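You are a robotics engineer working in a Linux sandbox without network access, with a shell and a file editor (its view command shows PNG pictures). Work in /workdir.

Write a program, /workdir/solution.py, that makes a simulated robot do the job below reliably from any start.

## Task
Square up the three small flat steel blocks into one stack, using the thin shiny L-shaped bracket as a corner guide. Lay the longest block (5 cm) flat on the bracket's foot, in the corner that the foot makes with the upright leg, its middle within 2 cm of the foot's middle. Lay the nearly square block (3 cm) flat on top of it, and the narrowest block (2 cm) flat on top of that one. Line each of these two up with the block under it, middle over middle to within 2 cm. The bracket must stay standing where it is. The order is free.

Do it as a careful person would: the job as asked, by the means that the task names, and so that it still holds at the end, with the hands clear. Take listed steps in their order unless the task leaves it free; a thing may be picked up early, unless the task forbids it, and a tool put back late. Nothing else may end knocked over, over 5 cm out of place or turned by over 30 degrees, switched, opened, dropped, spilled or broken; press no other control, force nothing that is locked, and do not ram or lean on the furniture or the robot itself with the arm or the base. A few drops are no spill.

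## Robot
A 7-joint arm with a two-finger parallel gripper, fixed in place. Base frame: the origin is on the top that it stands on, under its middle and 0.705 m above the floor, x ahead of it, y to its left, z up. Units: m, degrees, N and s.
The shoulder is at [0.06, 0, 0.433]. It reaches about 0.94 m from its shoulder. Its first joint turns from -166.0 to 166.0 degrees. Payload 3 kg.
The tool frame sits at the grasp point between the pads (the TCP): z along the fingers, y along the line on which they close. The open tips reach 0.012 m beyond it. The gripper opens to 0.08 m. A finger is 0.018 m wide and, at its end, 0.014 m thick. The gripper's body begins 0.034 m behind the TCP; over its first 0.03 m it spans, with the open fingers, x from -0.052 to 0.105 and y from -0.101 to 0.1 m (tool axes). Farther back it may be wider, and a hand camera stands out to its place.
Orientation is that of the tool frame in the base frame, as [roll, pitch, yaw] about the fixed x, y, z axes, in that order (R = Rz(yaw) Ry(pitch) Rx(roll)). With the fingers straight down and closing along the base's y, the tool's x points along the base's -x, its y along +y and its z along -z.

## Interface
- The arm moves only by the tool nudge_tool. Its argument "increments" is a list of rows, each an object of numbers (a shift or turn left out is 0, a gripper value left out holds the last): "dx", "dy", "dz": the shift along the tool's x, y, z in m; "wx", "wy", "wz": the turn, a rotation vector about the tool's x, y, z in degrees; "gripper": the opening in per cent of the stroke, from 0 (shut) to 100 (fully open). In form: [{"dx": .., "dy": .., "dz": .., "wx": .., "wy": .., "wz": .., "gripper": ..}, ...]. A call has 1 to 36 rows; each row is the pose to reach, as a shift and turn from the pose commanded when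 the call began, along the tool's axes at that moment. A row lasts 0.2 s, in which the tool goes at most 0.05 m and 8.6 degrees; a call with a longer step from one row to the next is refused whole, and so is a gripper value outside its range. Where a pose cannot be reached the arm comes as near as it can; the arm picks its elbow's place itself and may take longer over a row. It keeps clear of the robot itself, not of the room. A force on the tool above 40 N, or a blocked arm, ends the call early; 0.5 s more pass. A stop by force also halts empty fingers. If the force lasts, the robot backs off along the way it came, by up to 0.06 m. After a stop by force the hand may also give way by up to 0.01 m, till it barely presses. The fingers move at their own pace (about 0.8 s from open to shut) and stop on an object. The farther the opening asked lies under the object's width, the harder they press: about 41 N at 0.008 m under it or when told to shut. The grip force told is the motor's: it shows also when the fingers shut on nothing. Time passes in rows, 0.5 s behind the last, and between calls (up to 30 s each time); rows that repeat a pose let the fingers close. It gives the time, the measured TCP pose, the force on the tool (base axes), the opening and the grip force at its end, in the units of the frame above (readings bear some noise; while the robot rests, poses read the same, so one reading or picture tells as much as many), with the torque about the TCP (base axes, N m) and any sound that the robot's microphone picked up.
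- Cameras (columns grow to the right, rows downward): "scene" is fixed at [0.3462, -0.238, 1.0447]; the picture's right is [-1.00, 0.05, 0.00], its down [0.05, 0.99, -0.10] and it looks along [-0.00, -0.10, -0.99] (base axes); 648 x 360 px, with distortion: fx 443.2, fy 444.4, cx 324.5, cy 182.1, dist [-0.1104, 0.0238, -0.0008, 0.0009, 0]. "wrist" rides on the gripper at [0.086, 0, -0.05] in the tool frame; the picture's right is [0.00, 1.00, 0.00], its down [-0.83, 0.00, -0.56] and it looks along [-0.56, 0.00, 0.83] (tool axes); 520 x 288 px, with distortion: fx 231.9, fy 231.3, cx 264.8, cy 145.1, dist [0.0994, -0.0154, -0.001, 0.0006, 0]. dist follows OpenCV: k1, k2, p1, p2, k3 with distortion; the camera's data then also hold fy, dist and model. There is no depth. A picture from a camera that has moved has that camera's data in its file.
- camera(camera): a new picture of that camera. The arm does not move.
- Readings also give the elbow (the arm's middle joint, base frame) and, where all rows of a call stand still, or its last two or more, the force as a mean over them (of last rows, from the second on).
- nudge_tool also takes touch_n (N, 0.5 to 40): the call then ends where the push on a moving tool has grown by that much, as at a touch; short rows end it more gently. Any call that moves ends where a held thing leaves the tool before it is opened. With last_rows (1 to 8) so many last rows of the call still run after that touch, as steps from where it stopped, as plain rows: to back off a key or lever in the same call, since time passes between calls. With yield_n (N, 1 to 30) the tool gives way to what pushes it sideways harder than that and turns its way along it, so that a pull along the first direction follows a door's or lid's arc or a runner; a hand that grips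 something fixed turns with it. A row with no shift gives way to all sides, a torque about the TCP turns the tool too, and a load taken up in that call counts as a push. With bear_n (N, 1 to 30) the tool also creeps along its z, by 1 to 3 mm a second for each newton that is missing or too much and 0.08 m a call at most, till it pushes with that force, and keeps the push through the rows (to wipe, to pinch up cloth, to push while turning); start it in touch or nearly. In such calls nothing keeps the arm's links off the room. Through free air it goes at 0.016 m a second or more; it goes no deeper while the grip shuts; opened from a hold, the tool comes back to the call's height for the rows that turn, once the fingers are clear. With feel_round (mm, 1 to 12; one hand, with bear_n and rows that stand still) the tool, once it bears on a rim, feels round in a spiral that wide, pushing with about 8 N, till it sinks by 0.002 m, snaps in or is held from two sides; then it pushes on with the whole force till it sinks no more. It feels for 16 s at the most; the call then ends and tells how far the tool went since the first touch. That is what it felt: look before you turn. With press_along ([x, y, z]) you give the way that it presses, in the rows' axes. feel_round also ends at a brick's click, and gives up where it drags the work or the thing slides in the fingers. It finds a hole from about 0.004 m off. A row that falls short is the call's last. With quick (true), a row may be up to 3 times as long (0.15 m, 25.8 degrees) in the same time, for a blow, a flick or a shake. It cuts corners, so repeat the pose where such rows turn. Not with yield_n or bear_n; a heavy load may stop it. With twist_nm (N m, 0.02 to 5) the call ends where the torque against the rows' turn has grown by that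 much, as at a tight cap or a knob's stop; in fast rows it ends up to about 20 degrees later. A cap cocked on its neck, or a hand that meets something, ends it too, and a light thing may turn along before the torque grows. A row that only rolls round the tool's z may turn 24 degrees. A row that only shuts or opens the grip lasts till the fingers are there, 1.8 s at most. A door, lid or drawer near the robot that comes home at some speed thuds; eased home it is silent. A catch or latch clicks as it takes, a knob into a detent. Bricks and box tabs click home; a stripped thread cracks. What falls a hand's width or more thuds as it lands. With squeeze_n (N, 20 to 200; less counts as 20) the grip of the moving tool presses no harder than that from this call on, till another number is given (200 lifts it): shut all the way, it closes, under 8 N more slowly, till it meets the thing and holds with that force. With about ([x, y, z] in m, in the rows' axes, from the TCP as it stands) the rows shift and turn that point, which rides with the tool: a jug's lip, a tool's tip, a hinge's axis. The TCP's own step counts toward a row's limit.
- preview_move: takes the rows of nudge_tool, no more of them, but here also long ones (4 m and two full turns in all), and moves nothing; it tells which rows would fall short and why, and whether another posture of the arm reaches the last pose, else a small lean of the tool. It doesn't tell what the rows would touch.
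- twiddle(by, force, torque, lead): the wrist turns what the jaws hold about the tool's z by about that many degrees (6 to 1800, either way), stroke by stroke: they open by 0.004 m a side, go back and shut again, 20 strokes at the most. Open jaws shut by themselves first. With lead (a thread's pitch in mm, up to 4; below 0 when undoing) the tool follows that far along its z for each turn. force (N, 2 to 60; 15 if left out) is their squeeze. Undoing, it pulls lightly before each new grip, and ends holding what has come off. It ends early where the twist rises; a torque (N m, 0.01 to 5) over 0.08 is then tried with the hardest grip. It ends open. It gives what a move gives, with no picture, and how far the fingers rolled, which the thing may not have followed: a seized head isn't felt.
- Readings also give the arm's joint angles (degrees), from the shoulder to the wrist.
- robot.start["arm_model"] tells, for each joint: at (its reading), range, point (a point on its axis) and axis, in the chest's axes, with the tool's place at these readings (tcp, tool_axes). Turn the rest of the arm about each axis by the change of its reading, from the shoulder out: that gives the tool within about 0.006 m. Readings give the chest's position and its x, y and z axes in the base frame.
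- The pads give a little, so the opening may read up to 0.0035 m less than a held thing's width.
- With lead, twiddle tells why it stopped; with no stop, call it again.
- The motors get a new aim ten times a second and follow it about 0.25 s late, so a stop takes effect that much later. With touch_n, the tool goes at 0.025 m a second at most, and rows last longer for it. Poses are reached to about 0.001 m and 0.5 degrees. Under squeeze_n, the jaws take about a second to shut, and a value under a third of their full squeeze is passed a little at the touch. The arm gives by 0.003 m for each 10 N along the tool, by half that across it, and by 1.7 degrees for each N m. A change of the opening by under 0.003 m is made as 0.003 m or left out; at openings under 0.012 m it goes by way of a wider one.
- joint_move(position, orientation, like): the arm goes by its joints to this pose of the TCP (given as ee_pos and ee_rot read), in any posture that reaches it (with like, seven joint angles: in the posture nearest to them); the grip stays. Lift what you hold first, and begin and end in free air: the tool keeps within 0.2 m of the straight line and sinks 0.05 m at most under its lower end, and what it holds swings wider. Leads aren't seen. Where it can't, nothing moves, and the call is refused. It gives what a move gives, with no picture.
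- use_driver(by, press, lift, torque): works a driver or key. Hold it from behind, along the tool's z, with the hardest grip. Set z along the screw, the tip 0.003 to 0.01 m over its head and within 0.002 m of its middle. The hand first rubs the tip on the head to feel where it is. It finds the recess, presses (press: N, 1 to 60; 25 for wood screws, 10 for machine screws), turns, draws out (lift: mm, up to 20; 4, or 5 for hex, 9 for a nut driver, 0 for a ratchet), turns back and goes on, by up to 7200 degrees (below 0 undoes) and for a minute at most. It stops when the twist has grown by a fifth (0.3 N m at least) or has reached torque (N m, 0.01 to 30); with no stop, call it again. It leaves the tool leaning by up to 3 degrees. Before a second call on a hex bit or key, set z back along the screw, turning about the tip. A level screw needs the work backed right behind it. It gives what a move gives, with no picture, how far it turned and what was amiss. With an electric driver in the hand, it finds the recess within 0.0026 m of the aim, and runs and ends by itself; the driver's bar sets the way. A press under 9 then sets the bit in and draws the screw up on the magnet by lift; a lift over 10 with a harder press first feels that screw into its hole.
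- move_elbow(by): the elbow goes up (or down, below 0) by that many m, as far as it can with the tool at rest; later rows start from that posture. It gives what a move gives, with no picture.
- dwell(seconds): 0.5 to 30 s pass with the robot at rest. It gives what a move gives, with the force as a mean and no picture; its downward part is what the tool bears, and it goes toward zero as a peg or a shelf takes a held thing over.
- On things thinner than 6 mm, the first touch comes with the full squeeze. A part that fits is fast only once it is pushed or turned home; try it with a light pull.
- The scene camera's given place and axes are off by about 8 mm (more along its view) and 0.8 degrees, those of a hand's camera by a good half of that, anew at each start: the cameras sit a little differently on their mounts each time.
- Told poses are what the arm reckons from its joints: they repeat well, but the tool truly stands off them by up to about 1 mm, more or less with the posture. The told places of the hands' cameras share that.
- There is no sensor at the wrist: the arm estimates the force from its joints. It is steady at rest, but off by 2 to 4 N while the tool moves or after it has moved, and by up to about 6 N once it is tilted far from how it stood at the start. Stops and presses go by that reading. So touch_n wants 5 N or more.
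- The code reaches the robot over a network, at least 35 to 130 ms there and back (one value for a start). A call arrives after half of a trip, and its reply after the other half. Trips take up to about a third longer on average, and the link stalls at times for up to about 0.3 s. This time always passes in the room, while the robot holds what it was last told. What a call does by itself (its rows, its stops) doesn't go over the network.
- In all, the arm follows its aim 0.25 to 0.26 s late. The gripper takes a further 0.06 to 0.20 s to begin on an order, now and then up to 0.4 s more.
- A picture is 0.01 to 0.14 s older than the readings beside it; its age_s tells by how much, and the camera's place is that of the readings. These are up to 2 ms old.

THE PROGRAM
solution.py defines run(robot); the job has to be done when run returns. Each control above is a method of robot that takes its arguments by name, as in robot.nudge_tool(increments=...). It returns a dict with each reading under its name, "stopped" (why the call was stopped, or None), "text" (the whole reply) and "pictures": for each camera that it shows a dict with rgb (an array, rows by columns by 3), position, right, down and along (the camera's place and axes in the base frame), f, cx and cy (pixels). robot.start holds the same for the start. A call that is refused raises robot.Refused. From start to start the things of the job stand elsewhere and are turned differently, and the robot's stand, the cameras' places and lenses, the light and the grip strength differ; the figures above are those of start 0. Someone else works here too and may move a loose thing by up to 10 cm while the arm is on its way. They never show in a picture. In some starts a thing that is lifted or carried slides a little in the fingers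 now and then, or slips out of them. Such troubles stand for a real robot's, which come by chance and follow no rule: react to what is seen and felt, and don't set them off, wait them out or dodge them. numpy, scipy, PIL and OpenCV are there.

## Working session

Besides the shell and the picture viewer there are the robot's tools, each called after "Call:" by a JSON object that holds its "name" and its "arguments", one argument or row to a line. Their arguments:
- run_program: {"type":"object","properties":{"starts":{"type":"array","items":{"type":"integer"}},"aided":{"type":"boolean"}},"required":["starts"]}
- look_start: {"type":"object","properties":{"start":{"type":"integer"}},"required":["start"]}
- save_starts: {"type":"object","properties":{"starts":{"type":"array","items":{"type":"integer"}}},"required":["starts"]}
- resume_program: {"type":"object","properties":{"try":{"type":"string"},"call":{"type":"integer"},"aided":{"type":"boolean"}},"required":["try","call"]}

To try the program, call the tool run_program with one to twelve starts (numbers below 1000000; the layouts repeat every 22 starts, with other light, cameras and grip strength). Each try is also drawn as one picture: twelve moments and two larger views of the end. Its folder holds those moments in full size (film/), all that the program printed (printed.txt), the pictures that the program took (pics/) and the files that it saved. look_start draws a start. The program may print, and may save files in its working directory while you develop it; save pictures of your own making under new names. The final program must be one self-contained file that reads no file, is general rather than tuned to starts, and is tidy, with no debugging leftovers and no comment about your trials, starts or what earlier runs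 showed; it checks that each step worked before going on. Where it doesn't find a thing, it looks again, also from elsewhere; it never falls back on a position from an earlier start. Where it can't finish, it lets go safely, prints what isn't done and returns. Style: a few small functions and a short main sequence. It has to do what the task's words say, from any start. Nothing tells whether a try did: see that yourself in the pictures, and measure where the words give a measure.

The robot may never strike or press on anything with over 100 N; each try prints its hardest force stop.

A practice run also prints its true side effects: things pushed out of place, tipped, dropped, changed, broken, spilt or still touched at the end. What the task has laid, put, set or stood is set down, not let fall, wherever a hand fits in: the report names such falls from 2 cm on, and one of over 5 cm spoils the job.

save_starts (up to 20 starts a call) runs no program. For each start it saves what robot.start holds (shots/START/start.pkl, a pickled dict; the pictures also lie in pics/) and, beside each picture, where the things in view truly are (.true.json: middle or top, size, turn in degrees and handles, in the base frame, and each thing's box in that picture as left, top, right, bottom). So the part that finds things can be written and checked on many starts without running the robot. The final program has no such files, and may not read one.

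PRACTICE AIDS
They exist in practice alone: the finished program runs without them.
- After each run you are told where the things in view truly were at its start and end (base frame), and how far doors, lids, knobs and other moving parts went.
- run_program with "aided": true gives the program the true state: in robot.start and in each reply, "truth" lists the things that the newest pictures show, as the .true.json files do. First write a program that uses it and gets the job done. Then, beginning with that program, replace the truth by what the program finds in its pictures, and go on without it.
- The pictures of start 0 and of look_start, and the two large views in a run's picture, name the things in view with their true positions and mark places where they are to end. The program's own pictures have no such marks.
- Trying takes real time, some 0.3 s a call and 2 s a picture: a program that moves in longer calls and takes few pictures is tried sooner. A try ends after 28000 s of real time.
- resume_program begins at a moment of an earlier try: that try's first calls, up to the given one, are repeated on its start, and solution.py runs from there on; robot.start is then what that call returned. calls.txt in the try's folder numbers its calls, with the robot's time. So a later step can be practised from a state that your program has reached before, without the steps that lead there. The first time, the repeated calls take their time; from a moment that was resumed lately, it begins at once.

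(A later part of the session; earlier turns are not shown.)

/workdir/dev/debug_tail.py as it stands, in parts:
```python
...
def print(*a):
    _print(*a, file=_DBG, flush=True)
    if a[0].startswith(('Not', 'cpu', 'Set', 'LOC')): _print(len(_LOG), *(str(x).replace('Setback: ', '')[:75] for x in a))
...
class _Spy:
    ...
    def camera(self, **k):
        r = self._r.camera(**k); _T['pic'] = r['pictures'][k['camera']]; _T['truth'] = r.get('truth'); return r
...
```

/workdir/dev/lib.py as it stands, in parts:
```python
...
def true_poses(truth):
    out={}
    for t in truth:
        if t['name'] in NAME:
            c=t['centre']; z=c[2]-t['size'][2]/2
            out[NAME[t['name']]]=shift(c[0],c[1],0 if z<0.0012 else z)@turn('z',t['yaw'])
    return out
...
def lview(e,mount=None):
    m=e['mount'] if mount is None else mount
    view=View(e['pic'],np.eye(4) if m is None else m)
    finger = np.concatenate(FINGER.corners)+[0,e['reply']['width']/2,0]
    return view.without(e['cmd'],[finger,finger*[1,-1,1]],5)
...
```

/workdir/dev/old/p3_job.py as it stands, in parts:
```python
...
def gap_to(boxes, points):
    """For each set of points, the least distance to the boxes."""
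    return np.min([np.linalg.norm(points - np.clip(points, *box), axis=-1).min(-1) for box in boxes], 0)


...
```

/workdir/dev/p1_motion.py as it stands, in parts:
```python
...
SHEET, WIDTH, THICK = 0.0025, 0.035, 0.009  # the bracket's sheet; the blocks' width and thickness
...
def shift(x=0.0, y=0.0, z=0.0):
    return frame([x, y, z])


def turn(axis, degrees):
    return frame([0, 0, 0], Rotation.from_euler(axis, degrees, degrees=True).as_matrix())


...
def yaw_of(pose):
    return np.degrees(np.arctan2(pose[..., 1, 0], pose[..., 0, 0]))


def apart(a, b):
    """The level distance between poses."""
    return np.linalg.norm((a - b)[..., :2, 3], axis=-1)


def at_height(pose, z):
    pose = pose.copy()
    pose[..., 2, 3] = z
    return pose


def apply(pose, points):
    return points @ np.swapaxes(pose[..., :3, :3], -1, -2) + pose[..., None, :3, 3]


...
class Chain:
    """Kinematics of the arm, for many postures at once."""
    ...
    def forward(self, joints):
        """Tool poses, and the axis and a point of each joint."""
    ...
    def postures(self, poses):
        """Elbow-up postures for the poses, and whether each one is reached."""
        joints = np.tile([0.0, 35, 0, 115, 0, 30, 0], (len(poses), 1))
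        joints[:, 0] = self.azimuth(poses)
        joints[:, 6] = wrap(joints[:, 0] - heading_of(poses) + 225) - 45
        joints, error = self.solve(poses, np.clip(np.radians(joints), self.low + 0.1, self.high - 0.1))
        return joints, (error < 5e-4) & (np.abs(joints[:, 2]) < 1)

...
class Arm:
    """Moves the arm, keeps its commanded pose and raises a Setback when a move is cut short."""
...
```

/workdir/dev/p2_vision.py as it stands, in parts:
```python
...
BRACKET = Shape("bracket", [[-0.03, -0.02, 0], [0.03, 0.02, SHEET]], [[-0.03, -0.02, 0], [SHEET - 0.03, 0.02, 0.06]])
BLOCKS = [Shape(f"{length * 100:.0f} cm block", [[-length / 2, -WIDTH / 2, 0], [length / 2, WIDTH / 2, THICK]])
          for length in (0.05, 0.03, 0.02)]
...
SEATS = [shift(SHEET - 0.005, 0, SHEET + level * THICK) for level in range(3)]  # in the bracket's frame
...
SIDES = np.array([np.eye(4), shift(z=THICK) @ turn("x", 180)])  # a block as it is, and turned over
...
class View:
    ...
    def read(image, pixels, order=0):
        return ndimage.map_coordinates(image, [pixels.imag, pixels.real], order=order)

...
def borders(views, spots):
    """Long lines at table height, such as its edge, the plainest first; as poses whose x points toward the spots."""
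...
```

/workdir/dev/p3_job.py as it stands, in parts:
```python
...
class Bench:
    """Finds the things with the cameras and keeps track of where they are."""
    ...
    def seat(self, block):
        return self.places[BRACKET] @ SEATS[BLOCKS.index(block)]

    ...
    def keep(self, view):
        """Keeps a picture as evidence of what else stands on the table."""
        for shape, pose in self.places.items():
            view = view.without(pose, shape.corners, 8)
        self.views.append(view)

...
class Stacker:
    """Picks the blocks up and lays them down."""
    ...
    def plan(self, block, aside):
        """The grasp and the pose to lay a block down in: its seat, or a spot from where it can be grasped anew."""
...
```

```bash
cd /workdir && awk '{printf "%s:%s:%s ", $1,$2,substr($4,1,1)}' runs/045_start464/calls.txt | fold -w 200; echo; cat dev/mont.py; cat dev/lib.py | head -60
```

```text
1:0.8:n 2:0.9:c 3:4.7:j 4:6.8:j 5:7.0:c 6:10.3:j 7:11.5:j 8:11.7:c 9:14.3:j 10:14.4:c 11:17.4:j 12:17.5:c 13:20.5:j 14:20.6:c 15:23.8:j 16:23.9:c 17:26.4:j 18:26.5:c 19:29.6:j 20:31.2:j 21:31.3:c 22:3
3.4:n 23:34.4:j 24:34.5:c 25:35.6:n 26:39.6:n 27:39.7:c 28:40.8:n 29:42.9:n 30:44.9:n 31:46.6:n 32:48.7:n 33:50.1:j 34:51.4:j 35:52.8:j 36:54.5:j 37:55.4:j 38:55.5:c 39:56.9:n 40:62.5:n 41:63.9:n 42:6
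6.0:n 43:67.0:n 44:69.0:n 45:70.2:n 46:71.8:j 47:73.1:j 48:73.2:c 49:76.3:j 50:76.4:c 51:79.5:j 52:79.6:c 53:86.4:j 54:86.5:c 55:89.7:j 56:89.8:c 57:91.7:n 58:97.3:j 59:98.2:j 60:98.3:c 61:99.4:n 62:1
03.4:n 63:103.5:c 64:104.6:n 65:106.7:n 66:108.7:n 67:110.4:n 68:112.5:n 69:114.4:j 70:116.0:j 71:117.5:j 72:119.2:j 73:119.3:c 74:120.7:n 75:126.1:n 76:127.5:n 77:129.2:n 78:130.2:n 79:132.0:n 80:133
.2:n 81:134.6:j 82:136.1:j 83:137.4:j 84:137.5:c 85:140.5:j 86:140.6:c 87:143.7:j 88:143.8:c 89:150.7:j 90:150.8:c 91:154.3:j 92:155.4:j 93:155.5:c 94:157.5:n 95:164.8:j 96:164.9:c 97:165.9:n 98:169.9
:n 99:170.1:c 100:171.2:n 101:173.2:n 102:175.2:n 103:176.4:n 104:178.0:n 105:179.2:n 106:180.8:n 107:183.7:j 108:187.3:j 109:187.4:c 110:190.4:j 111:190.5:c 112:193.7:j 113:193.8:c 114:200.6:j 115:20
0.7:c 116:204.3:j 117:205.3:j 118:205.4:c 119:212.4:j 120:213.3:j 121:213.4:c 122:216.6:j 123:216.7:c 124:219.8:j 125:220.0:c 126:222.9:n 127:226.1:j 128:226.2:c 129:227.3:n 130:231.3:n 131:231.4:c 13
2:232.5:n 133:234.5:n 134:236.3:n 135:238.0:n 136:240.1:n 137:242.6:j 138:244.2:n 139:246.3:j 140:247.6:j 141:247.7:c 142:250.8:j 143:250.9:c 144:254.0:j 145:254.1:c 146:260.9:j 147:261.0:c 148:264.1:
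j 149:264.2:c 150:271.2:j 151:271.3:c 152:274.5:j 153:274.6:c 154:277.7:j 155:277.8:c 156:280.7:j 157:282.8:j 158:282.9:c 159:285.0:j 160:285.1:c 161:286.5:j 162:286.6:c 163:288.0:j 164:288.1:c 165:28
8.5:c 166:292.0:j 167:293.7:j 168:293.8:c 169:296.4:j 170:299.6:j 171:301.4:j 172:302.5:j 173:302.6:c 174:304.6:j 175:307.0:j 176:308.8:j 177:308.9:c 178:311.3:j 179:313.3:j 180:315.9:j 181:317.1:j 18
2:317.2:c 183:322.0:j 184:324.5:j 185:324.6:c 186:327.9:j 187:329.6:j 188:329.8:c 189:332.6:j 190:333.6:j 191:333.7:c 192:336.0:j 193:338.5:j 194:338.6:c 195:344.2:j 196:346.0:j 197:346.1:c 198:348.2:
j 199:350.8:j 200:350.9:c 201:357.5:j 202:357.6:c 203:360.2:j 204:361.3:j 205:361.4:c 206:363.9:j 207:366.3:j 208:368.0:j 209:368.1:c 210:370.6:j 211:372.3:j 212:372.4:c 213:378.4:j 214:378.5:c 215:38
0.2:j 216:382.0:j 217:382.1:c 218:385.9:j 219:387.1:j 220:387.2:c 221:389.5:j 222:391.4:j 223:393.1:j 224:394.1:j 225:394.3:c 226:396.3:j 227:399.4:j 228:401.0:j 229:401.1:c 230:403.7:j 231:404.8:j 23
2:404.9:c 233:405.8:n 
import sys,cv2,numpy as np
def mont(ims,out,cols=3,scale=1):
    ims=[cv2.resize(i,None,fx=scale,fy=scale,interpolation=cv2.INTER_CUBIC if scale>1 else cv2.INTER_AREA) if scale!=1 else i.copy() for i in ims]
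    h=max(i.shape[0] for i in ims); w=max(i.shape[1] for i in ims)
    rows=(len(ims)+cols-1)//cols
    M=np.zeros((rows*h,cols*w,3),np.uint8)
    for k,i in enumerate(ims):
        if i.ndim==2: i=cv2.cvtColor(i,cv2.COLOR_GRAY2BGR)
        cv2.putText(i,str(k),(3,14),0,.5,(0,255,255),1)
        M[k//cols*h:k//cols*h+i.shape[0],k%cols*w:k%cols*w+i.shape[1]]=i
    cv2.imwrite(out,M)
if __name__=='__main__':
    mont([cv2.imread(f) for f in sys.argv[4:]],sys.argv[1],int(sys.argv[2]),float(sys.argv[3]))
from collections import namedtuple
import pickle,sys,itertools,time,glob,json
exec(open('/workdir/dev/p1_motion.py').read())
exec(open('/workdir/dev/p2_vision.py').read())
exec(open('/workdir/dev/p3_job.py').read())
sys.path.insert(0,'/workdir/dev')
from mont import mont
NAME={'angle bracket':BRACKET,'50 mm gauge block':BLOCKS[0],'30 mm gauge block':BLOCKS[1],'20 mm gauge block':BLOCKS[2]}
def true_poses(truth):
    out={}
    for t in truth:
        if t['name'] in NAME:
            c=t['centre']; z=c[2]-t['size'][2]/2
            out[NAME[t['name']]]=shift(c[0],c[1],0 if z<0.0012 else z)@turn('z',t['yaw'])
    return out
def draw(im,view,shape,pose,col,S=1):
    px,n,w=view.outline(shape,np.linalg.inv(view.pose)@pose[None])
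    for p,ww in zip(px[0],w[0]):
        if ww>0: cv2.circle(im,(int(round((p.real+.5)*S-.5)),int(round((p.imag+.5)*S-.5))),1 if ww>.31 and S>1 else 0,col,-1)
def yaw(p): return np.degrees(np.arctan2(p[...,1,0],p[...,0,0]))
FINGER0=np.array([(x,y,z) for x in (-.01,.01) for y,z in ((-.002,.012),(.015,.012),(-.002,-.012),(.005,-.04),(.05,-.034))])
def wview(pic,reply,mount=np.eye(4)):
    v=View(pic,mount)
    for side in (1,-1): v.hide(read_pose(reply),[(FINGER0+[0,reply['width']/2,0])*[1,side,1]],0)
    return v
np.set_printoptions(precision=2,suppress=True,linewidth=200)
def lview(e,mount=None):
    m=e['mount'] if mount is None else mount
    view=View(e['pic'],np.eye(4) if m is None else m)
    finger = np.concatenate(FINGER.corners)+[0,e['reply']['width']/2,0]
    return view.without(e['cmd'],[finger,finger*[1,-1,1]],5)
def logs(*pats):
    for pat in pats:
        for d in sorted(glob.glob(f'/workdir/runs/{pat}/log.pkl')):
            yield d.split('/')[-2], pickle.load(open(d,'rb'))
def tpose(e,shape):
    t=[t for t in e['truth'] if NAME.get(t['name']) is shape]
    return true_poses(t).get(shape)
def pic_views(run):
    """views from a run's pics folder (fingers taken as fully open)"""
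    eye=np.linalg.inv(read_pose(_st0))@View(_st0['pictures']['wrist']).pose
    out=[]
    for f in sorted(glob.glob(f'/workdir/runs/{run}/pics/*_wrist.json'),key=lambda f:int(f.split('/')[-1].split('_')[0])):
        out.append((f,eye))
    return out
def load_view(item):
    f,eye=item; d=json.load(open(f)); d['rgb']=cv2.imread(f[:-5]+'.png')[...,::-1].copy()
    v=View(d); finger=np.concatenate(FINGER.corners)+[0,0.04,0]
    return v.without(v.pose@np.linalg.inv(eye),[finger,finger*[1,-1,1]],5)
_st0=pickle.load(open('/workdir/shots/0/start.pkl','rb'))
```

```bash
cd /workdir && cat > solution.py <<'EOF'
def run(robot):
    s = robot.start
    print({k: v for k, v in s.items() if k not in ("pictures", "arm_model", "text", "truth")})
    robot.camera(camera="scene")
    robot.camera(camera="wrist")
EOF
cat dev/debug_tail.py | head -70
```

```text
# ---- development tail
import pickle as _pk, time as _time
np.set_printoptions(precision=4, suppress=True, linewidth=200)
_LOG = []
_DBG = open('debug.txt', 'w'); _print = print
def print(*a):
    _print(*a, file=_DBG, flush=True)
    if a[0].startswith(('Not', 'cpu', 'Set', 'LOC')): _print(len(_LOG), *(str(x).replace('Setback: ', '')[:75] for x in a))
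_run = run
def _fmt(p): return f"[{p[0,3]:.4f} {p[1,3]:.4f} {p[2,3]:.4f}] yaw {yaw_of(p):.1f}"
def _wrap(cls, name, show):
    f = getattr(cls, name)
    def g(self, *a, **k):
        r = f(self, *a, **k); show(self, r, *a, **k); return r
    setattr(cls, name, g)
_T = {}
def _truth(r):
    for t in r.get('truth', []) or []: _T[t['name'][:2]] = t
def _photo(self, view):
    _LOG.append(dict(kind='view', pic=_T.get('pic'), truth=_T.get('truth'), cmd=self.arm.pose.copy(), reply={k: v for k, v in self.arm.reply.items() if k not in ('truth', 'pictures')}, mount=self.mount, places={s.name: p for s, p in self.places.items()}, stacked=len(self.stacked()), who=[f.function for f in __import__('inspect').stack()[2:6]]))
    p = self.arm.pose
    print(f"  pic {len(_LOG)-1} t={self.arm.reply['t']:.1f} at {p[:3,3].round(3)} h {heading_of(p):.0f} lean {np.degrees(np.arcsin(p[2,0])):.0f}", _LOG[-1]['who'][:3])
_wrap(Bench, 'photograph', _photo)
_wrap(Bench, 'believe', lambda self, r, view, found: print('     seen', [(s.shape.name, _fmt(s.pose), f'{s.trust:.2f} {s.shown:.2f}', self.places.get(s.shape) is s.pose) for s in found]) if found else None)
_wrap(Stacker, 'plan', lambda self, r, block, aside: print(f"PLAN {block.name} from {_fmt(self.bench.places[block])} to {_fmt(r[1])} aside {aside} span {r[0].span:.3f} lean {np.degrees(np.arcsin(r[0].hold[2,0])):.0f} offset {r[0].hold[:2,3]} cost {r[0].cost:.2f}"))
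_wrap(Arm, 'lower', lambda self, r, goal, speed, force: print(f"     lower touch={r} z {self.pose[2,3]:.4f} goal {goal[2,3]:.4f} F {self.reply['ft_force']}") if r or speed < .01 else None)
_wrap(Bench, 'calibrate', lambda self, r: print('MOUNT', self.mount[:3, 3], _fmt(self.places[BRACKET])))
_wrap(Bench, 'review', lambda self, r: print('REVIEW', len(self.stacked()), [((np.linalg.inv(self.seat(b)) @ self.places[b])[:3, 3] * 1e3).round(1) for b in BLOCKS if b in self.places and self.height(b) > 0]))
_locate = locate
def locate(block, *a):
    r = _locate(block, *a); print(f"LOCATE {block.name} {_fmt(r[0])} tilt {np.degrees(np.arccos(min(1, r[0][2,2]))):.0f} support {r[1]:.2f}"); return r
_refit = refit
def refit(shape, views, pose, *a, **k):
    r = _refit(shape, views, pose, *a, **k); d = np.linalg.inv(pose) @ r[0]
    print(f"     refit {shape.name} n={len(views)} support {r[1]:.2f} moved {(d[:3,3]*1e3).round(1)} {yaw_of(d):.1f}"); return r
class _Spy:
    def __init__(self, robot): self._r = robot; self.start = robot.start; self.Refused = robot.Refused; self.low = 1
    def camera(self, **k):
        r = self._r.camera(**k); _T['pic'] = r['pictures'][k['camera']]; _T['truth'] = r.get('truth'); return r
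    def __getattr__(self, name):
        f = getattr(self._r, name)
        def g(**k):
            r = f(**k)
            if r.get('stopped') and 'as much as was asked' not in r['stopped']: print('     STOP', name, r['t'], r['ee_pos'], r['stopped'], r.get('sound'))
            return r
        return g
def run(robot):
    t0 = _time.process_time()
    try: _run(_Spy(robot))
    finally:
        print('cpu', _time.process_time() - t0); _pk.dump(_LOG, open('log.pkl', 'wb'))
_wrap(Bench, 'inspect', lambda self, r, block, views, spot: print('LOCATED up %.2f' % self.places[block][2, 2], [round(float(number_shown(views, s)), 2) for s in self.places[block] @ SIDES]) if block in self.places else None)
_wrap(Stacker, 'ramp', lambda self, r, tool: print('RAMP from', tool[:3, 3].round(3), 'need', self.inward(tool).round(3), 'got', (r - tool)[:2, 3].round(3)))
_wrap(Stacker, 'plan', lambda self, r, *a: print('EDGE', sorted({(round(yaw_of(b) / 5) * 5, round(float(np.linalg.inv(b)[0, 3]), 2)) for b in self.borders})))
_call = Arm.call
def _call2(self, control, goal, **k):
    try: return _call(self, control, goal, **k)
    except Setback as s:
        if 'refused' in str(s):
            print('REFUSED from', np.round(self.reply['joint angles']), self.pose[:3, 3].round(3), 'to', np.round(k.get('like', [])), goal[:3, 3].round(3), 'h %.0f lean %.0f' % (heading_of(goal), np.degrees(np.arcsin(goal[2, 0]))), 'aim', self.aim[:3, 3].round(3), 'h %.0f lean %.0f' % (heading_of(self.aim), np.degrees(np.arcsin(self.aim[2, 0]))))
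        raise
Arm.call = _call2
_chain0 = Chain.__init__
def _chain(self, start):
    _chain0(self, start)
    self.home[:3, :3] = Rotation.from_matrix(np.array(start['arm_model']['tool_axes']).T).as_matrix()
Chain.__init__ = _chain
```

Call:
{"name": "resume_program", "arguments": {
  "try": "045_start472",
  "call": 166
}}

```text
start 472: the program ran to its end; ended at 291 s after 2 calls; force stops 0; side effects: gauge block tipped; gauge block is still touched; picture: runs/046_start472/film.png
truly, at the start (base frame, m): 50 mm gauge block middle [0.879, 0.004, 0.005], turned 111.0 degrees; angle bracket middle [0.735, 0.101, 0.03], turned 86.0 degrees; 30 mm gauge block middle [0.609, -0.084, 0.005], turned 158.0 degrees; 20 mm gauge block middle [0.511, 0.002, 0.005], turned -112.0 degrees
truly, at the end (base frame, m): 50 mm gauge block middle [0.735, 0.1, 0.007], turned 86.0 degrees; angle bracket middle [0.735, 0.101, 0.03], turned 86.0 degrees; 30 mm gauge block middle [0.568, 0.07, 0.073], turned 60.0 degrees; 20 mm gauge block middle [0.511, 0.002, 0.005], turned -112.0 degrees; turntable switch middle [0.786, 0.208, 0.039], slid to 0.0 (shut 0.0, open 0.018); scanning turntable middle [0.72, 0.315, 0.015], turned 0.0 degrees; lens shutter middle [0.376, 0.307, 0.037], slid to -0.0 (shut 0.0, open 0.034); turntable plate middle [0.72, 0.33, 0.037], turned to 0.0 degrees (shut 0.0, open 360.0); scanner power key middle [0.211, 0.198, 0.07], slid to -0.0 (shut 0.0, open 0.002); red scanner panel middle [0.251, 0.32, 0.05], turned 0.0 degrees; primed door hinge half middle [0.91, 0.22, 0.029], turned 20.0 degrees
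truly, parts that move: turntable switch slides from 0 (shut) to 18 (open) mm: 0 at the start, 0 to 0 on the way, 0 at the end; turntable plate turns from 0 (shut) to 360 (open) degrees: 0 at the start, 0 to 0 on the way, 0 at the end; lens shutter slides from 0 (shut) to 34 (open) mm: 0 at the start, 0 to 0 on the way, -0 at the end; scanner power key slides from 0 (shut) to 2 (open) mm: -0 at the start, -0 to -0 on the way, -0 at the end; scanner scan key slides from 0 (shut) to 2 (open) mm: -0 at the start, -0 to -0 on the way, -0 at the end
{'stopped': 'stopped in row 12: the arm was blocked (forearm on something outside); the commanded pose is now the measured one', 't': 290.5, 'ee_pos': [0.5576, 0.0753, 0.0793], 'ee_rot': [179.9, -54.9, -29.8], 'ft_force': [-0.2, -1.0, -2.4], 'ft_torque': [-0.3, -0.34, 0.03], 'width': 0.0292, 'grasp_force': 43.2, 'joint angles': [81.1, 77.0, -44.8, 139.5, 25.6, -26.7, -107.0], 'elbow': [0.1669, 0.3082, 0.4469], "joints allow a turn about the tool's z of": [250.0, -170.0], 'the forearm leant on something, up to 23 N': '', 'chest position': [0.0001, 0.0, 0.4332], 'chest axes': [[1.0, 0.0, 0.0], [0.0, 1.0, 0.0], [0.0, 0.0, 1.0]], 'stops so far': 1, 'stopped in row 12': 'the arm was blocked (forearm on something outside); the commanded pose is now the measured one'}
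```

View /workdir/runs/046_start472/film.png

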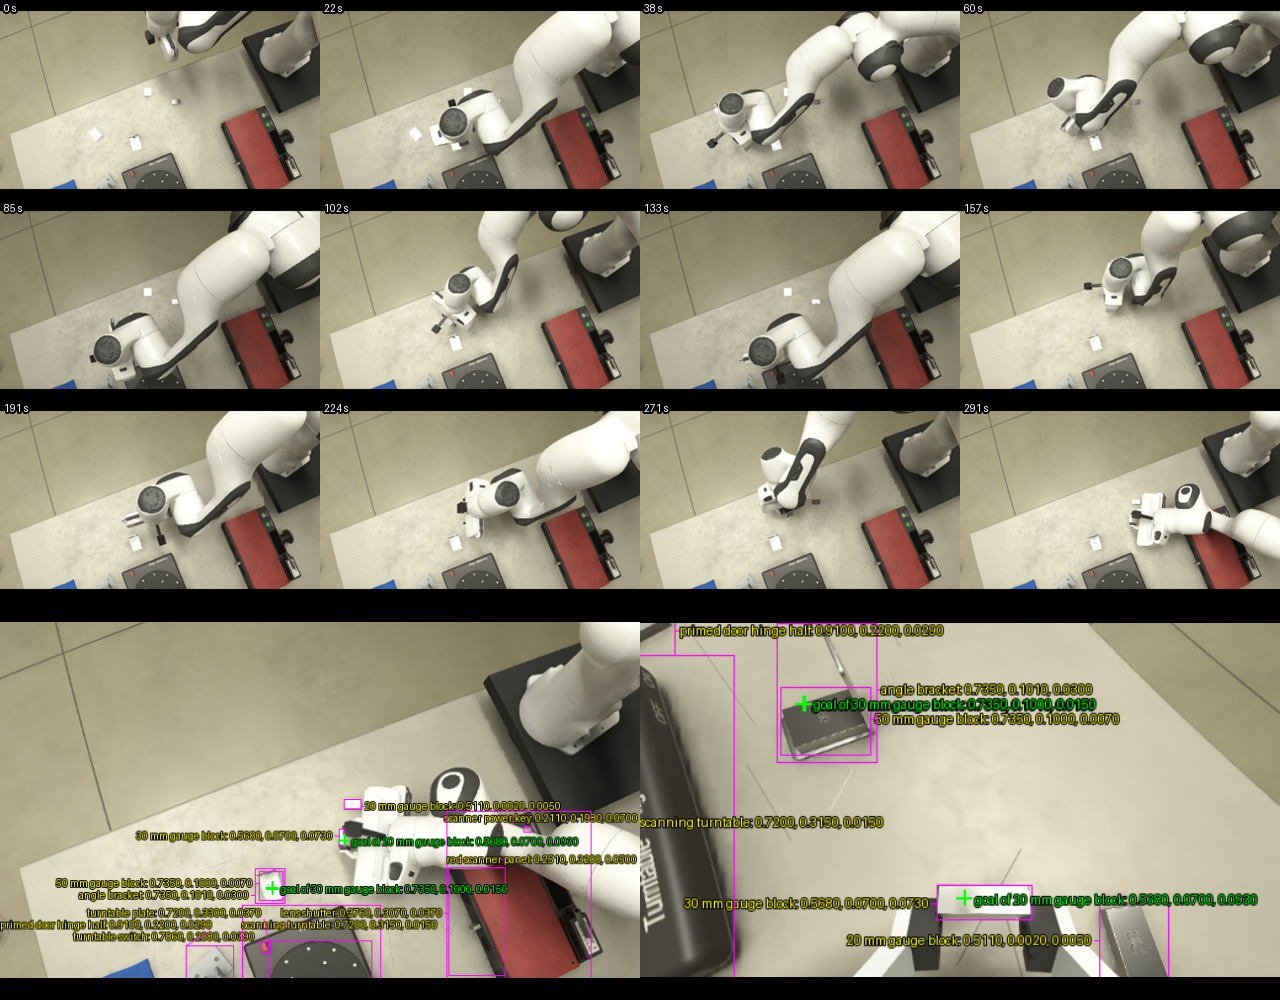

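```bash
cd /workdir && ls runs/046_start472/pics; cp dev/old/v5/solution.py solution.py; cat dev/kin.py | head -40
```

```text
200_scene.json
200_scene.png
201_wrist.json
201_wrist.png
import numpy as np
from scipy.spatial.transform import Rotation

def frame(position, axes=np.eye(3)):
    T = np.eye(4); T[:3, :3], T[:3, 3] = axes, position
    return T
def turn(axis, degrees):
    return frame([0, 0, 0], Rotation.from_euler(axis, degrees, degrees=True).as_matrix())
def shift(x=0., y=0., z=0.): return frame([x, y, z])
def tool(p, heading, lean):
    return frame(p) @ turn('z', heading) @ turn('x', 180) @ turn('y', lean)

class Chain:
    def __init__(self, start):
        m = start['arm_model']
        chest = np.array(start['chest position'])
        self.at = np.radians(m['at']); self.lo, self.hi = np.radians(m['range']).T
        self.point = np.array(m['point']) + chest
        self.axis = np.array(m['axis']); self.axis /= np.linalg.norm(self.axis, axis=1)[:, None]
        self.home = frame(start['ee_pos'], Rotation.from_euler('xyz', start['ee_rot'], degrees=True).as_matrix())
    def forward(self, q):
        n = len(q); R = np.tile(np.eye(3), (n, 1, 1)); t = np.zeros((n, 3)); axes = []; points = []
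        for j in range(7):
            axes.append(R @ self.axis[j]); points.append(R @ self.point[j] + t)
            R = R @ Rotation.from_rotvec((q[:, j] - self.at[j])[:, None] * self.axis[j]).as_matrix()
            t = points[-1] - R @ self.point[j]
        return R @ self.home[:3, 3] + t, R @ self.home[:3, :3], np.stack(axes, 1), np.stack(points, 1)
    def solve(self, T, q, steps=60, margin=np.radians(3)):
        q = q.copy()
        for k in range(steps):
            p, R, a, o = self.forward(q)
            e = np.c_[T[:, :3, 3] - p, .3 * Rotation.from_matrix(T[:, :3, :3] @ R.transpose(0, 2, 1)).as_rotvec()]
            J = np.concatenate([np.cross(a, p[:, None] - o), .3 * a], 2).transpose(0, 2, 1)
            room = np.minimum(q - self.lo, self.hi - q)
            W = np.clip((room - margin) / .25, .02, 1)
            JW = J * W[:, None]
            inv = JW.transpose(0, 2, 1) @ np.linalg.inv(JW @ J.transpose(0, 2, 1) + 1e-4 * np.eye(6))
            pull = -.15 * q * np.array([0, 0, 1, 0, .5, 0, 0]) + .3 * (np.clip(self.lo + .3 - q, 0, None) - np.clip(q - self.hi + .3, 0, None))
            pull *= k < steps - 12
            dq = (inv @ (e - (J @ pull[..., None])[..., 0])[..., None])[..., 0] + pull
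```

```bash
cd /workdir/dev && cat > t50.py <<'EOF'
exec(open('lib.py').read())
ch=Chain(_st0)
np.set_printoptions(precision=3)
for q in ([0,35,0,115,0,30,0],[81.1, 77.0, -44.8, 139.5, 25.6, -26.7, -107.0]):
    p,ax,pt=ch.forward(np.radians([q]))
    print(p[0,:3,3]); print('points',pt[0]); print('axes',ax[0])
print(np.degrees(ch.low),np.degrees(ch.high))
p=p[0].copy()
for z in (0.079,0.02):
    q,ok=ch.postures(at_height(p,z)[None]); _,ax,pt=ch.forward(q); print(z,np.degrees(q),ok,pt[0,3],pt[0,5],ax[0,5])
EOF
python3 t50.py; python3 - <<'EOF'
import json,glob
f=sorted(glob.glob('/workdir/shots/10/pics/*scene*true.json'))
print(f)
for t in json.load(open(f[0])): 
    print(t.get('name'),t.get('centre') or t.get('top'),t.get('size'))
EOF
```

```text
[0.66  0.    0.146]
points [[0.06  0.    0.433]
 [0.06  0.    0.433]
 [0.241 0.    0.692]
 [0.309 0.    0.645]
 [0.572 0.    0.353]
 [0.572 0.    0.353]
 [0.66  0.    0.246]]
axes [[ 0.     0.     1.   ]
 [-0.     1.     0.   ]
 [ 0.574 -0.     0.819]
 [-0.     1.     0.   ]
 [ 0.5    0.    -0.866]
 [-0.     1.    -0.   ]
 [-0.    -0.    -1.   ]]
[0.557 0.075 0.08 ]
points [[0.06  0.    0.433]
 [0.06  0.    0.433]
 [0.107 0.304 0.504]
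 [0.167 0.308 0.447]
 [0.356 0.094 0.178]
 [0.356 0.094 0.178]
 [0.487 0.116 0.137]]
axes [[ 0.     0.     1.   ]
 [-0.988  0.155  0.   ]
 [ 0.151  0.963  0.225]
 [-0.677  0.266 -0.687]
 [ 0.354 -0.7   -0.62 ]
 [-0.331  0.526 -0.783]
 [ 0.709 -0.409 -0.575]]
[-161.708  -96.708 -161.708    8.292 -161.708  -30.708 -206.708] [161.708  96.708 161.708 171.708 161.708 176.708 116.708]
0.079 [[  81.789   77.694  -45.597  139.702   23.454  -26.416 -104.451]] [ True] [0.164 0.309 0.444] [0.357 0.092 0.18 ] [-0.358  0.493 -0.793]
0.02 [[ 81.573  87.437 -42.487 132.496  25.339 -25.287 -98.988]] [ True] [0.162 0.307 0.386] [0.361 0.088 0.128] [-0.415  0.417 -0.809]
['/workdir/shots/10/pics/000_scene.true.json']Traceback (most recent call last):
  File "<stdin>", line 5, in <module>
AttributeError: 'str' object has no attribute 'get'
```

```bash
cd /workdir && cat > solution.py <<'EOF'
def run(robot):
    s = robot.start
    print({k: v for k, v in s.items() if k not in ("pictures", "arm_model", "text", "truth")})
    robot.camera(camera="wrist")
EOF
```

```text
(no output)
```

Call:
{"name": "resume_program", "arguments": {
  "try": "045_start464",
  "call": 136
}}

```text
start 464: the program ran to its end; ended at 240 s after 1 calls; force stops 0; side effects: gauge block is still touched; picture: runs/047_start464/film.png
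truly, at the start (base frame, m): 50 mm gauge block middle [0.823, -0.013, 0.005], turned 30.0 degrees; angle bracket middle [0.53, -0.078, 0.03], turned 121.0 degrees; 30 mm gauge block middle [0.315, 0.074, 0.005], turned 121.0 degrees; 20 mm gauge block middle [0.714, -0.048, 0.005], turned 84.0 degrees; battery latch middle [0.306, 0.405, 0.106], turned to 0.0 degrees (shut 0.0, open 90.0); scanner scan key middle [0.311, 0.238, 0.07], slid to -0.0 (shut 0.0, open 0.002); scanner power key middle [0.311, 0.198, 0.07], slid to -0.0 (shut 0.0, open 0.002); red scanner panel middle [0.351, 0.32, 0.05], turned 0.0 degrees; battery pack middle [0.306, 0.425, 0.084], turned 0.0 degrees; lens shutter middle [0.476, 0.307, 0.037], slid to 0.0 (shut 0.0, open 0.034); battery pack middle [0.252, 0.65, 0.047], turned 0.0 degrees; battery charger middle [0.27, 0.65, 0.02], turned 0.0 degrees
truly, at the end (base frame, m): 20 mm gauge block middle [0.731, -0.009, 0.115], turned 32.0 degrees; scanning turntable middle [0.82, 0.315, 0.015], turned 0.0 degrees; turntable plate middle [0.82, 0.33, 0.037], turned to 0.0 degrees (shut 0.0, open 360.0); lens shutter middle [0.476, 0.307, 0.037], slid to 0.0 (shut 0.0, open 0.034)
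truly, parts that move: battery latch turns from 0 (shut) to 90 (open) degrees: 0 at the start, 0 to 0 on the way, 0 at the end; scanner scan key slides from 0 (shut) to 2 (open) mm: -0 at the start, -0 to -0 on the way, -0 at the end; scanner power key slides from 0 (shut) to 2 (open) mm: -0 at the start, -0 to -0 on the way, -0 at the end; lens shutter slides from 0 (shut) to 34 (open) mm: 0 at the start, 0 to 0 on the way, 0 at the end; turntable plate turns from 0 (shut) to 360 (open) degrees: 0 at the start, 0 to 0 on the way, 0 at the end
{'stopped': None, 't': 240.1, 'ee_pos': [0.7343, -0.0076, 0.1251], 'ee_rot': [-180.0, -20.0, -147.7], 'ft_force': [0.8, 1.1, -1.7], 'ft_torque': [-0.06, 0.15, 0.03], 'width': 0.034, 'grasp_force': 35.8, 'joint angles': [4.2, 56.4, -3.2, 75.1, -7.9, 66.2, -26.0], 'elbow': [0.3681, 0.018, 0.5389], "joints allow a turn about the tool's z of": [160.0, -200.0], 'chest position': [-0.0, -0.0001, 0.433], 'chest axes': [[1.0, 0.0, 0.0], [0.0, 1.0, 0.0], [0.0, 0.0, 1.0]]}
```

Call:
{"name": "resume_program", "arguments": {
  "try": "045_start464",
  "call": 137
}}

```text
start 464: the program ran to its end; ended at 243 s after 1 calls; force stops 0; side effects: gauge block tipped; gauge block on the floor; gauge block was dropped, not set down; picture: runs/048_start464/film.png
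truly, at the start (base frame, m): 50 mm gauge block middle [0.823, -0.013, 0.005], turned 30.0 degrees; angle bracket middle [0.53, -0.078, 0.03], turned 121.0 degrees; 30 mm gauge block middle [0.315, 0.074, 0.005], turned 121.0 degrees; 20 mm gauge block middle [0.714, -0.048, 0.005], turned 84.0 degrees; battery latch middle [0.306, 0.405, 0.106], turned to 0.0 degrees (shut 0.0, open 90.0); scanner scan key middle [0.311, 0.238, 0.07], slid to -0.0 (shut 0.0, open 0.002); scanner power key middle [0.311, 0.198, 0.07], slid to -0.0 (shut 0.0, open 0.002); red scanner panel middle [0.351, 0.32, 0.05], turned 0.0 degrees; battery pack middle [0.306, 0.425, 0.084], turned 0.0 degrees; lens shutter middle [0.476, 0.307, 0.037], slid to 0.0 (shut 0.0, open 0.034); battery pack middle [0.252, 0.65, 0.047], turned 0.0 degrees; battery charger middle [0.27, 0.65, 0.02], turned 0.0 degrees
truly, at the end (base frame, m): 50 mm gauge block middle [0.532, -0.08, 0.007], turned -59.0 degrees; angle bracket middle [0.531, -0.079, 0.03], turned 121.0 degrees; 30 mm gauge block middle [0.532, -0.08, 0.016], turned -58.0 degrees; 20 mm gauge block middle [0.671, -0.217, -0.277], turned 89.0 degrees; lens shutter middle [0.476, 0.307, 0.037], slid to 0.0 (shut 0.0, open 0.034); scanning turntable middle [0.82, 0.315, 0.015], turned 0.0 degrees; turntable plate middle [0.82, 0.33, 0.037], turned to 0.0 degrees (shut 0.0, open 360.0); scanner power key middle [0.311, 0.198, 0.07], slid to -0.0 (shut 0.0, open 0.002); scanner scan key middle [0.311, 0.238, 0.07], slid to -0.0 (shut 0.0, open 0.002); red scanner panel middle [0.351, 0.32, 0.05], turned 0.0 degrees
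truly, parts that move: battery latch turns from 0 (shut) to 90 (open) degrees: 0 at the start, 0 to 0 on the way, 0 at the end; scanner scan key slides from 0 (shut) to 2 (open) mm: -0 at the start, -0 to -0 on the way, -0 at the end; scanner power key slides from 0 (shut) to 2 (open) mm: -0 at the start, -0 to -0 on the way, -0 at the end; lens shutter slides from 0 (shut) to 34 (open) mm: 0 at the start, 0 to 0 on the way, 0 at the end; turntable plate turns from 0 (shut) to 360 (open) degrees: 0 at the start, 0 to 0 on the way, 0 at the end
{'stopped': 'the held thing left the tool; the commanded pose is now the measured one', 't': 242.6, 'ee_pos': [0.6407, 0.0, 0.1254], 'ee_rot': [179.9, -20.1, -109.5], 'ft_force': [0.8, 1.4, -1.5], 'ft_torque': [-0.18, 0.06, -0.03], 'width': 0.0, 'grasp_force': 27.5, 'joint angles': [22.9, 40.3, -19.6, 112.0, -8.7, 38.9, -56.5], 'elbow': [0.3141, 0.077, 0.6239], 'chest position': [-0.0, -0.0001, 0.433], 'chest axes': [[1.0, 0.0, 0.0], [0.0, 1.0, 0.0], [0.0, 0.0, 1.0]]}
```

```bash
cd /workdir && cp dev/old/v5/solution.py solution.py
```

```text
(no output)
```

```bash
cd /workdir/runs && python3 - <<'EOF'
import glob,re,numpy as np
rows=[]
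for f in sorted(glob.glob('*/debug.txt')):
    L=open(f).read().splitlines()
    blk=None
    for i,l in enumerate(L):
        if l.startswith('PLAN'): blk=l.split()[1]
        m=re.search(r'STOP (\w+) ([\d.]+) \[(.*?)\] the held thing left',l)
        if m:
            p=np.array(eval('['+m.group(3)+']'))
            nxt=None
            for k in L[i+1:]:
                mm=re.match(r'PLAN (\d) cm block from \[(.*?)\]',k)
                if mm and mm.group(1)==blk: nxt=np.array(mm.group(2).split(),float); break
                if 'held thing left' in k: break
            rows.append((f.split('/')[0],m.group(1),blk,p,nxt))
print(len(rows))
seen=set()
for r in rows:
    key=(r[0].split('_')[1],round(r[3][0],2),round(r[3][1],2))
    if key in seen: continue
    seen.add(key)
    print(r[0],r[1][:5],r[2],'z %.3f'%r[3][2], 'lost' if r[4] is None else 'd %.3f'%np.linalg.norm((r[4]-r[3])[:2]), end=' | ')
EOF
```

```text
30
010_start26 joint 2 z 0.124 lost | 014_start31 joint 2 z 0.125 lost | 014_start41 joint 2 z 0.125 lost | 014_start41 joint 2 z 0.123 lost | 015_start41 joint 2 z 0.124 d 0.008 | 019_start52 joint 5 z 0.126 d 0.002 | 019_start53 joint 5 z 0.124 d 0.004 | 020_start60 joint 2 z 0.125 d 0.035 | 020_start65 joint 5 z 0.125 d 0.016 | 020_start65 joint 3 z 0.120 d 0.013 | 025_start114 joint 5 z 0.123 d 0.010 | 025_start228 joint 5 z 0.123 d 0.009 | 025_start242 joint 3 z 0.124 d 0.008 | 025_start245 joint 5 z 0.121 d 0.008 | 025_start245 joint 3 z 0.120 d 0.010 | 026_start254 joint 5 z 0.120 d 0.007 | 028_start327 joint 2 z 0.125 d 0.007 | 028_start327 joint 2 z 0.121 d 0.007 | 029_start352 joint 5 z 0.126 d 0.009 | 029_start358 joint 2 z 0.119 d 0.032 | 029_start359 joint 3 z 0.124 d 0.012 | 030_start369 joint 2 z 0.124 d 0.008 | 030_start375 joint 5 z 0.123 d 0.009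 | 039_start409 joint 3 z 0.127 d 0.070 | 040_start409 joint 3 z 0.121 d 0.011 | 040_start409 joint 2 z 0.125 d 0.075 | 040_start409 joint 2 z 0.120 lost | 041_start409 joint 2 z 0.120 d 0.085 | 042_start1 joint 2 z 0.124 d 0.092 | 042_start1 joint 2 z 0.122 d 0.012 | 
```

```bash
cd /workdir/dev && python3 - <<'EOF'
import json,glob
d=json.load(open('/workdir/shots/10/pics/000_scene.true.json'))
print(type(d), list(d)[:5])
T=d['things'] if 'things' in d else next(v for v in d.values() if isinstance(v,list))
for t in T:
    if any(k in t['name'] for k in ('scann','lens','batt','turntable','hinge')): print(t['name'],t.get('centre'),t.get('top'),t.get('size'),t.get('yaw'))
EOF
sed -n 1,200p sabotage_tail.py | grep -n -A12 "flip" | head -50; grep -l "Stacker" t*.py | tail -5
```

```text
<class 'dict'> ['time_s', 'things']
turntable switch [0.786, 0.208, 0.039] None None None
lens shutter [0.376, 0.307, 0.037] None None None
turntable plate [0.72, 0.33, 0.037] None None None
scanning turntable [0.72, 0.315, 0.015] None [0.22, 0.25, 0.03] 0.0
red scanner panel [0.251, 0.32, 0.05] None [0.241, 0.32, 0.1] 0.0
primed door hinge half [0.91, 0.22, 0.029] None [0.08, 0.069, 0.057] 20.0
63:if 'flip' in _KINDS:
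64-    _state = {}; _ns0 = number_shown; _rel0 = Bench.release
65-    def number_shown(views, pose): return _ns0(views, pose) * (-1 if 1 in _state.values() else 1)
66-    def _plan(self, block, aside):
67-        st = _state.get(block, 0)
68-        if st == 0: self.bench.places[block] = self.bench.places[block] @ SIDES[1]; self.bench.tumbled.add(block); _state[block] = 1
69-        return _plan0(self, block, aside or _state[block] == 1)
70-    def _rel(self, block, pose, flat):
71:        if _state.get(block) == 1 and pose[2, 2] > 0.5 and self.arm.held: _state[block] = 2; flat = False; print('Set harness flipped', block.name)
72-        _rel0(self, block, pose, flat)
73-    Stacker.plan, Stacker.pick, Bench.release = _plan, _pick0, _rel
74-if 'lost' in _KINDS:
75-    _pb0 = Bench.place_bracket; _lost = set()
76-    def _pb(self, pose, support):
77-        n = len(self.stacked())
78-        if n and n not in _lost: _lost.add(n); support = 0
79-        _pb0(self, pose, support)
80-    Bench.place_bracket, Stacker.plan, Stacker.pick = _pb, _plan0, _pick0
t25.py
t30.py
t32.py
t37.py
t43.py
```

```bash
cd /workdir/dev && cat $(grep -l "\.plan(" t*.py | tail -1) | head -50
```

```text
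# chain of planned moves for tumbled blocks till they are seated
exec(open('/workdir/dev/lib.py').read())
class FakeRobot: pass
r=FakeRobot(); r.start=pickle.load(open('/workdir/shots/5/start.pkl','rb')); arm=Arm(r); b=Bench(arm); s=Stacker(arm,b)
clutter=lambda views,pts: np.zeros(pts.shape[:-1])
br=shift(.771,.111)@turn('z',110)
b.table+=[np.array(p) for p in [(.771,.111),(.777,-.116),(.655,.109),(.415,-.057)]]
k_=int(sys.argv[1]); blk=BLOCKS[k_]; L=blk.boxes[0,1,0]
base={BRACKET:br,**{BLOCKS[i]:br@SEATS[i] for i in range(k_)}}
st={'down':SIDES[1],'edge':shift(0,THICK/2,WIDTH/2)@turn('x',90),'end':shift(-THICK/2,0,L)@turn('y',90)}
for x in map(float,sys.argv[2:]):
  for k,rest in st.items():
    out=[]
    for yaw_ in range(0,360,60):
        b.places=dict(base); b.places[blk]=shift(x,0.0)@turn('z',yaw_)@rest; o=''
        for n in range(6):
            try: g,end=s.plan(blk,False)
            except Setback: o+='X'; break
            if apart(end,b.seat(blk))<.001: o+='!'; break
            z=end[2,2]; o+='F' if z>.3 else 'D' if z<-.7 else 'S'
            b.places[blk]=shift(*end[:2,3])@turn('z',yaw_of(end)) if z>.3 else end
        out.append(f'{o:6}')
    print(x,k,*out)
```

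```bash
cd /workdir/dev && nproc && cat > t51.py <<'EOF'
# true clearance of the forearm in planned moves of tumbled blocks
import sys
src=sys.argv[1]
exec(open('/workdir/dev/lib.py').read().replace("/workdir/dev/p3_job.py",src))
from multiprocessing import Pool
class FakeRobot: pass
def arm_spheres(chain,pose):
    q,ok=chain.postures(pose[None]); _,ax,pt=chain.forward(q); w,e,a,j7,a7=pt[0,5],pt[0,3],ax[0,5],pt[0,6],ax[0,6]
    S=[(w+t*(e-w)+s*a,r) for t,s,r in ((0,0,.055),(0,.04,.055),(0,.085,.048),(.15,.085,.04),(.3,.07,.038),(.45,.05,.04),(.6,0,.06),(.8,0,.06),(1,0,.06))]
    f=w+(j7-w)-a7*((j7-w)@a7)
    S+=[(f-.02*a7,.048),(f+.04*a7,.048)]
    return S
def job(run):
    log=pickle.load(open(run,'rb')); rng=np.random.default_rng(int(run.split('start')[1].split('/')[0]))
    r=FakeRobot(); r.start=_st0; arm=Arm(r); b=Bench(arm); s=Stacker(arm,b)
    seen={}
    for e in log:
        for t in e['truth']: seen.setdefault(t['name'],t)
    first=true_poses(list(seen.values())); mount=log[-1]['mount']
    if 'red scanner panel' not in seen: return []
    sc=seen['red scanner panel']; scp=shift(*sc['centre'][:2])@turn('z',sc['yaw'])
    boxes=np.array([[[-.1205,-.16,0],[.1205,.16,.1]],[[.469-.11,-.13,0],[.469+.11,.12,.04]]])
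    b.places=dict(first); b.mount=mount
    for e in log[:len(log)*2//3]:
        b.places={**first,**true_poses(e['truth'])}; b.keep(lview(e,mount))
    b.table+=[p[:2,3] for p in first.values()]; s.borders=borders(b.views,b.table)
    br=first[BRACKET]; out=[]
    for n in range(10):
        k=n%3; blk=BLOCKS[k]; L=blk.boxes[0,1,0]
        rest=[SIDES[1],SIDES[1],shift(0,THICK/2,WIDTH/2)@turn('x',90),np.eye(4)][n%4]
        b.places={BRACKET:br,**{BLOCKS[i]:br@SEATS[i] for i in range(k)},**{BLOCKS[i]:first[BLOCKS[i]] for i in range(k+1,3)}}
        while True:
            u=rng.random(); spot=shift(*(u*first[blk][:2,3]+(1-u)*br[:2,3]+rng.normal(0,.02,2)))
            if all(apart(spot,p)>.07 for p in b.places.values()): break
        b.places[blk]=spot@turn('z',rng.uniform(0,360))@rest; o=''; clear=[]
        for _ in range(6):
            try: g,end=s.plan(blk,False)
            except Setback: o+='X'; break
            for pose in (b.places[blk]@g.entry,end@g.hold):
                S=arm_spheres(arm.chain,pose); P=np.array([p for p,_ in S]); R=np.array([r for _,r in S])
                clear.append((min(gap_to(boxes,apply(np.linalg.inv(scp),p[None]))-r for p,r in S),(P[:,2]-R).min()))
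            if apart(end,b.seat(blk))<.001: o+='!'; break
            z=end[2,2]; o+='F' if z>.3 else 'D' if z<-.7 else 'S'
            b.places[blk]=shift(*end[:2,3])@turn('z',yaw_of(end)) if z>.3 else end
        out.append((o,np.min(clear,0) if clear else np.ones(2),n%4))
    return out
runs=sorted(glob.glob('/workdir/runs/043*/log.pkl')+glob.glob('/workdir/runs/030*/log.pkl')+glob.glob('/workdir/runs/029*/log.pkl'))
with Pool(int(sys.argv[2])) as p: res=sum(p.map(job,runs,1),[])
print(len(runs),len(res)); from collections import Counter
for kind in ((0,1),(2,),(3,)):
    R=[r for r in res if r[2] in kind]
    print(kind,Counter(r[0] for r in R).most_common())
    print('  things mm',np.sort([r[1][0]*1e3 for r in R])[:14].round()); print('  table mm',np.sort([r[1][1]*1e3 for r in R])[:14].round())
EOF
export OMP_NUM_THREADS=1 OPENBLAS_NUM_THREADS=1; time timeout 570 python3 t51.py /workdir/dev/old/v5/p3_job.py $(nproc)
```

```text
2
real	9m30.007s
user	0m0.241s
sys	0m0.071s
```

```bash
cd /workdir/dev && pkill -f t51.py; ls -d ../runs/0{43,30,29}*/log.pkl | wc -l; sed -i "s#^runs=.*#runs=sorted(glob.glob('/workdir/runs/043*/log.pkl')+glob.glob('/workdir/runs/030*/log.pkl'))[:int(sys.argv[3])]#; s#for n in range(10):#t0=time.time()\n    for n in range(6):#; s#^    return out#    print(run.split('/')[3],round(time.time()-t0),[(o,(c*1e3).round().astype(int).tolist()) for o,c,_ in out],flush=True)\n    return out#" t51.py && export OMP_NUM_THREADS=1 OPENBLAS_NUM_THREADS=1; time timeout 400 python3 t51.py /workdir/dev/old/v5/p3_job.py 2 2
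```

```text
35
030_start364 14 [('SF!', [-25, 72]), ('SF!', [-8, 68]), ('F!', [81, 77]), ('!', [64, 124]), ('SF!', [-11, 59]), ('SF!', [-11, 59])]
030_start362 17 [('SF!', [17, 57]), ('SF!', [32, 72]), ('SF!', [9, 18]), ('!', [107, 131]), ('SF!', [32, 72]), ('SF!', [46, 72])]
2 12
(0, 1) [('SF!', 8)]
  things mm [-25. -11. -11.  -8.  17.  32.  32.  46.]
  table mm [57. 59. 59. 68. 72. 72. 72. 72.]
(2,) [('SF!', 1), ('F!', 1)]
  things mm [ 9. 81.]
  table mm [18. 77.]
(3,) [('!', 2)]
  things mm [ 64. 107.]
  table mm [124. 131.]
real	0m18.749s
user	0m33.146s
sys	0m0.671s
```

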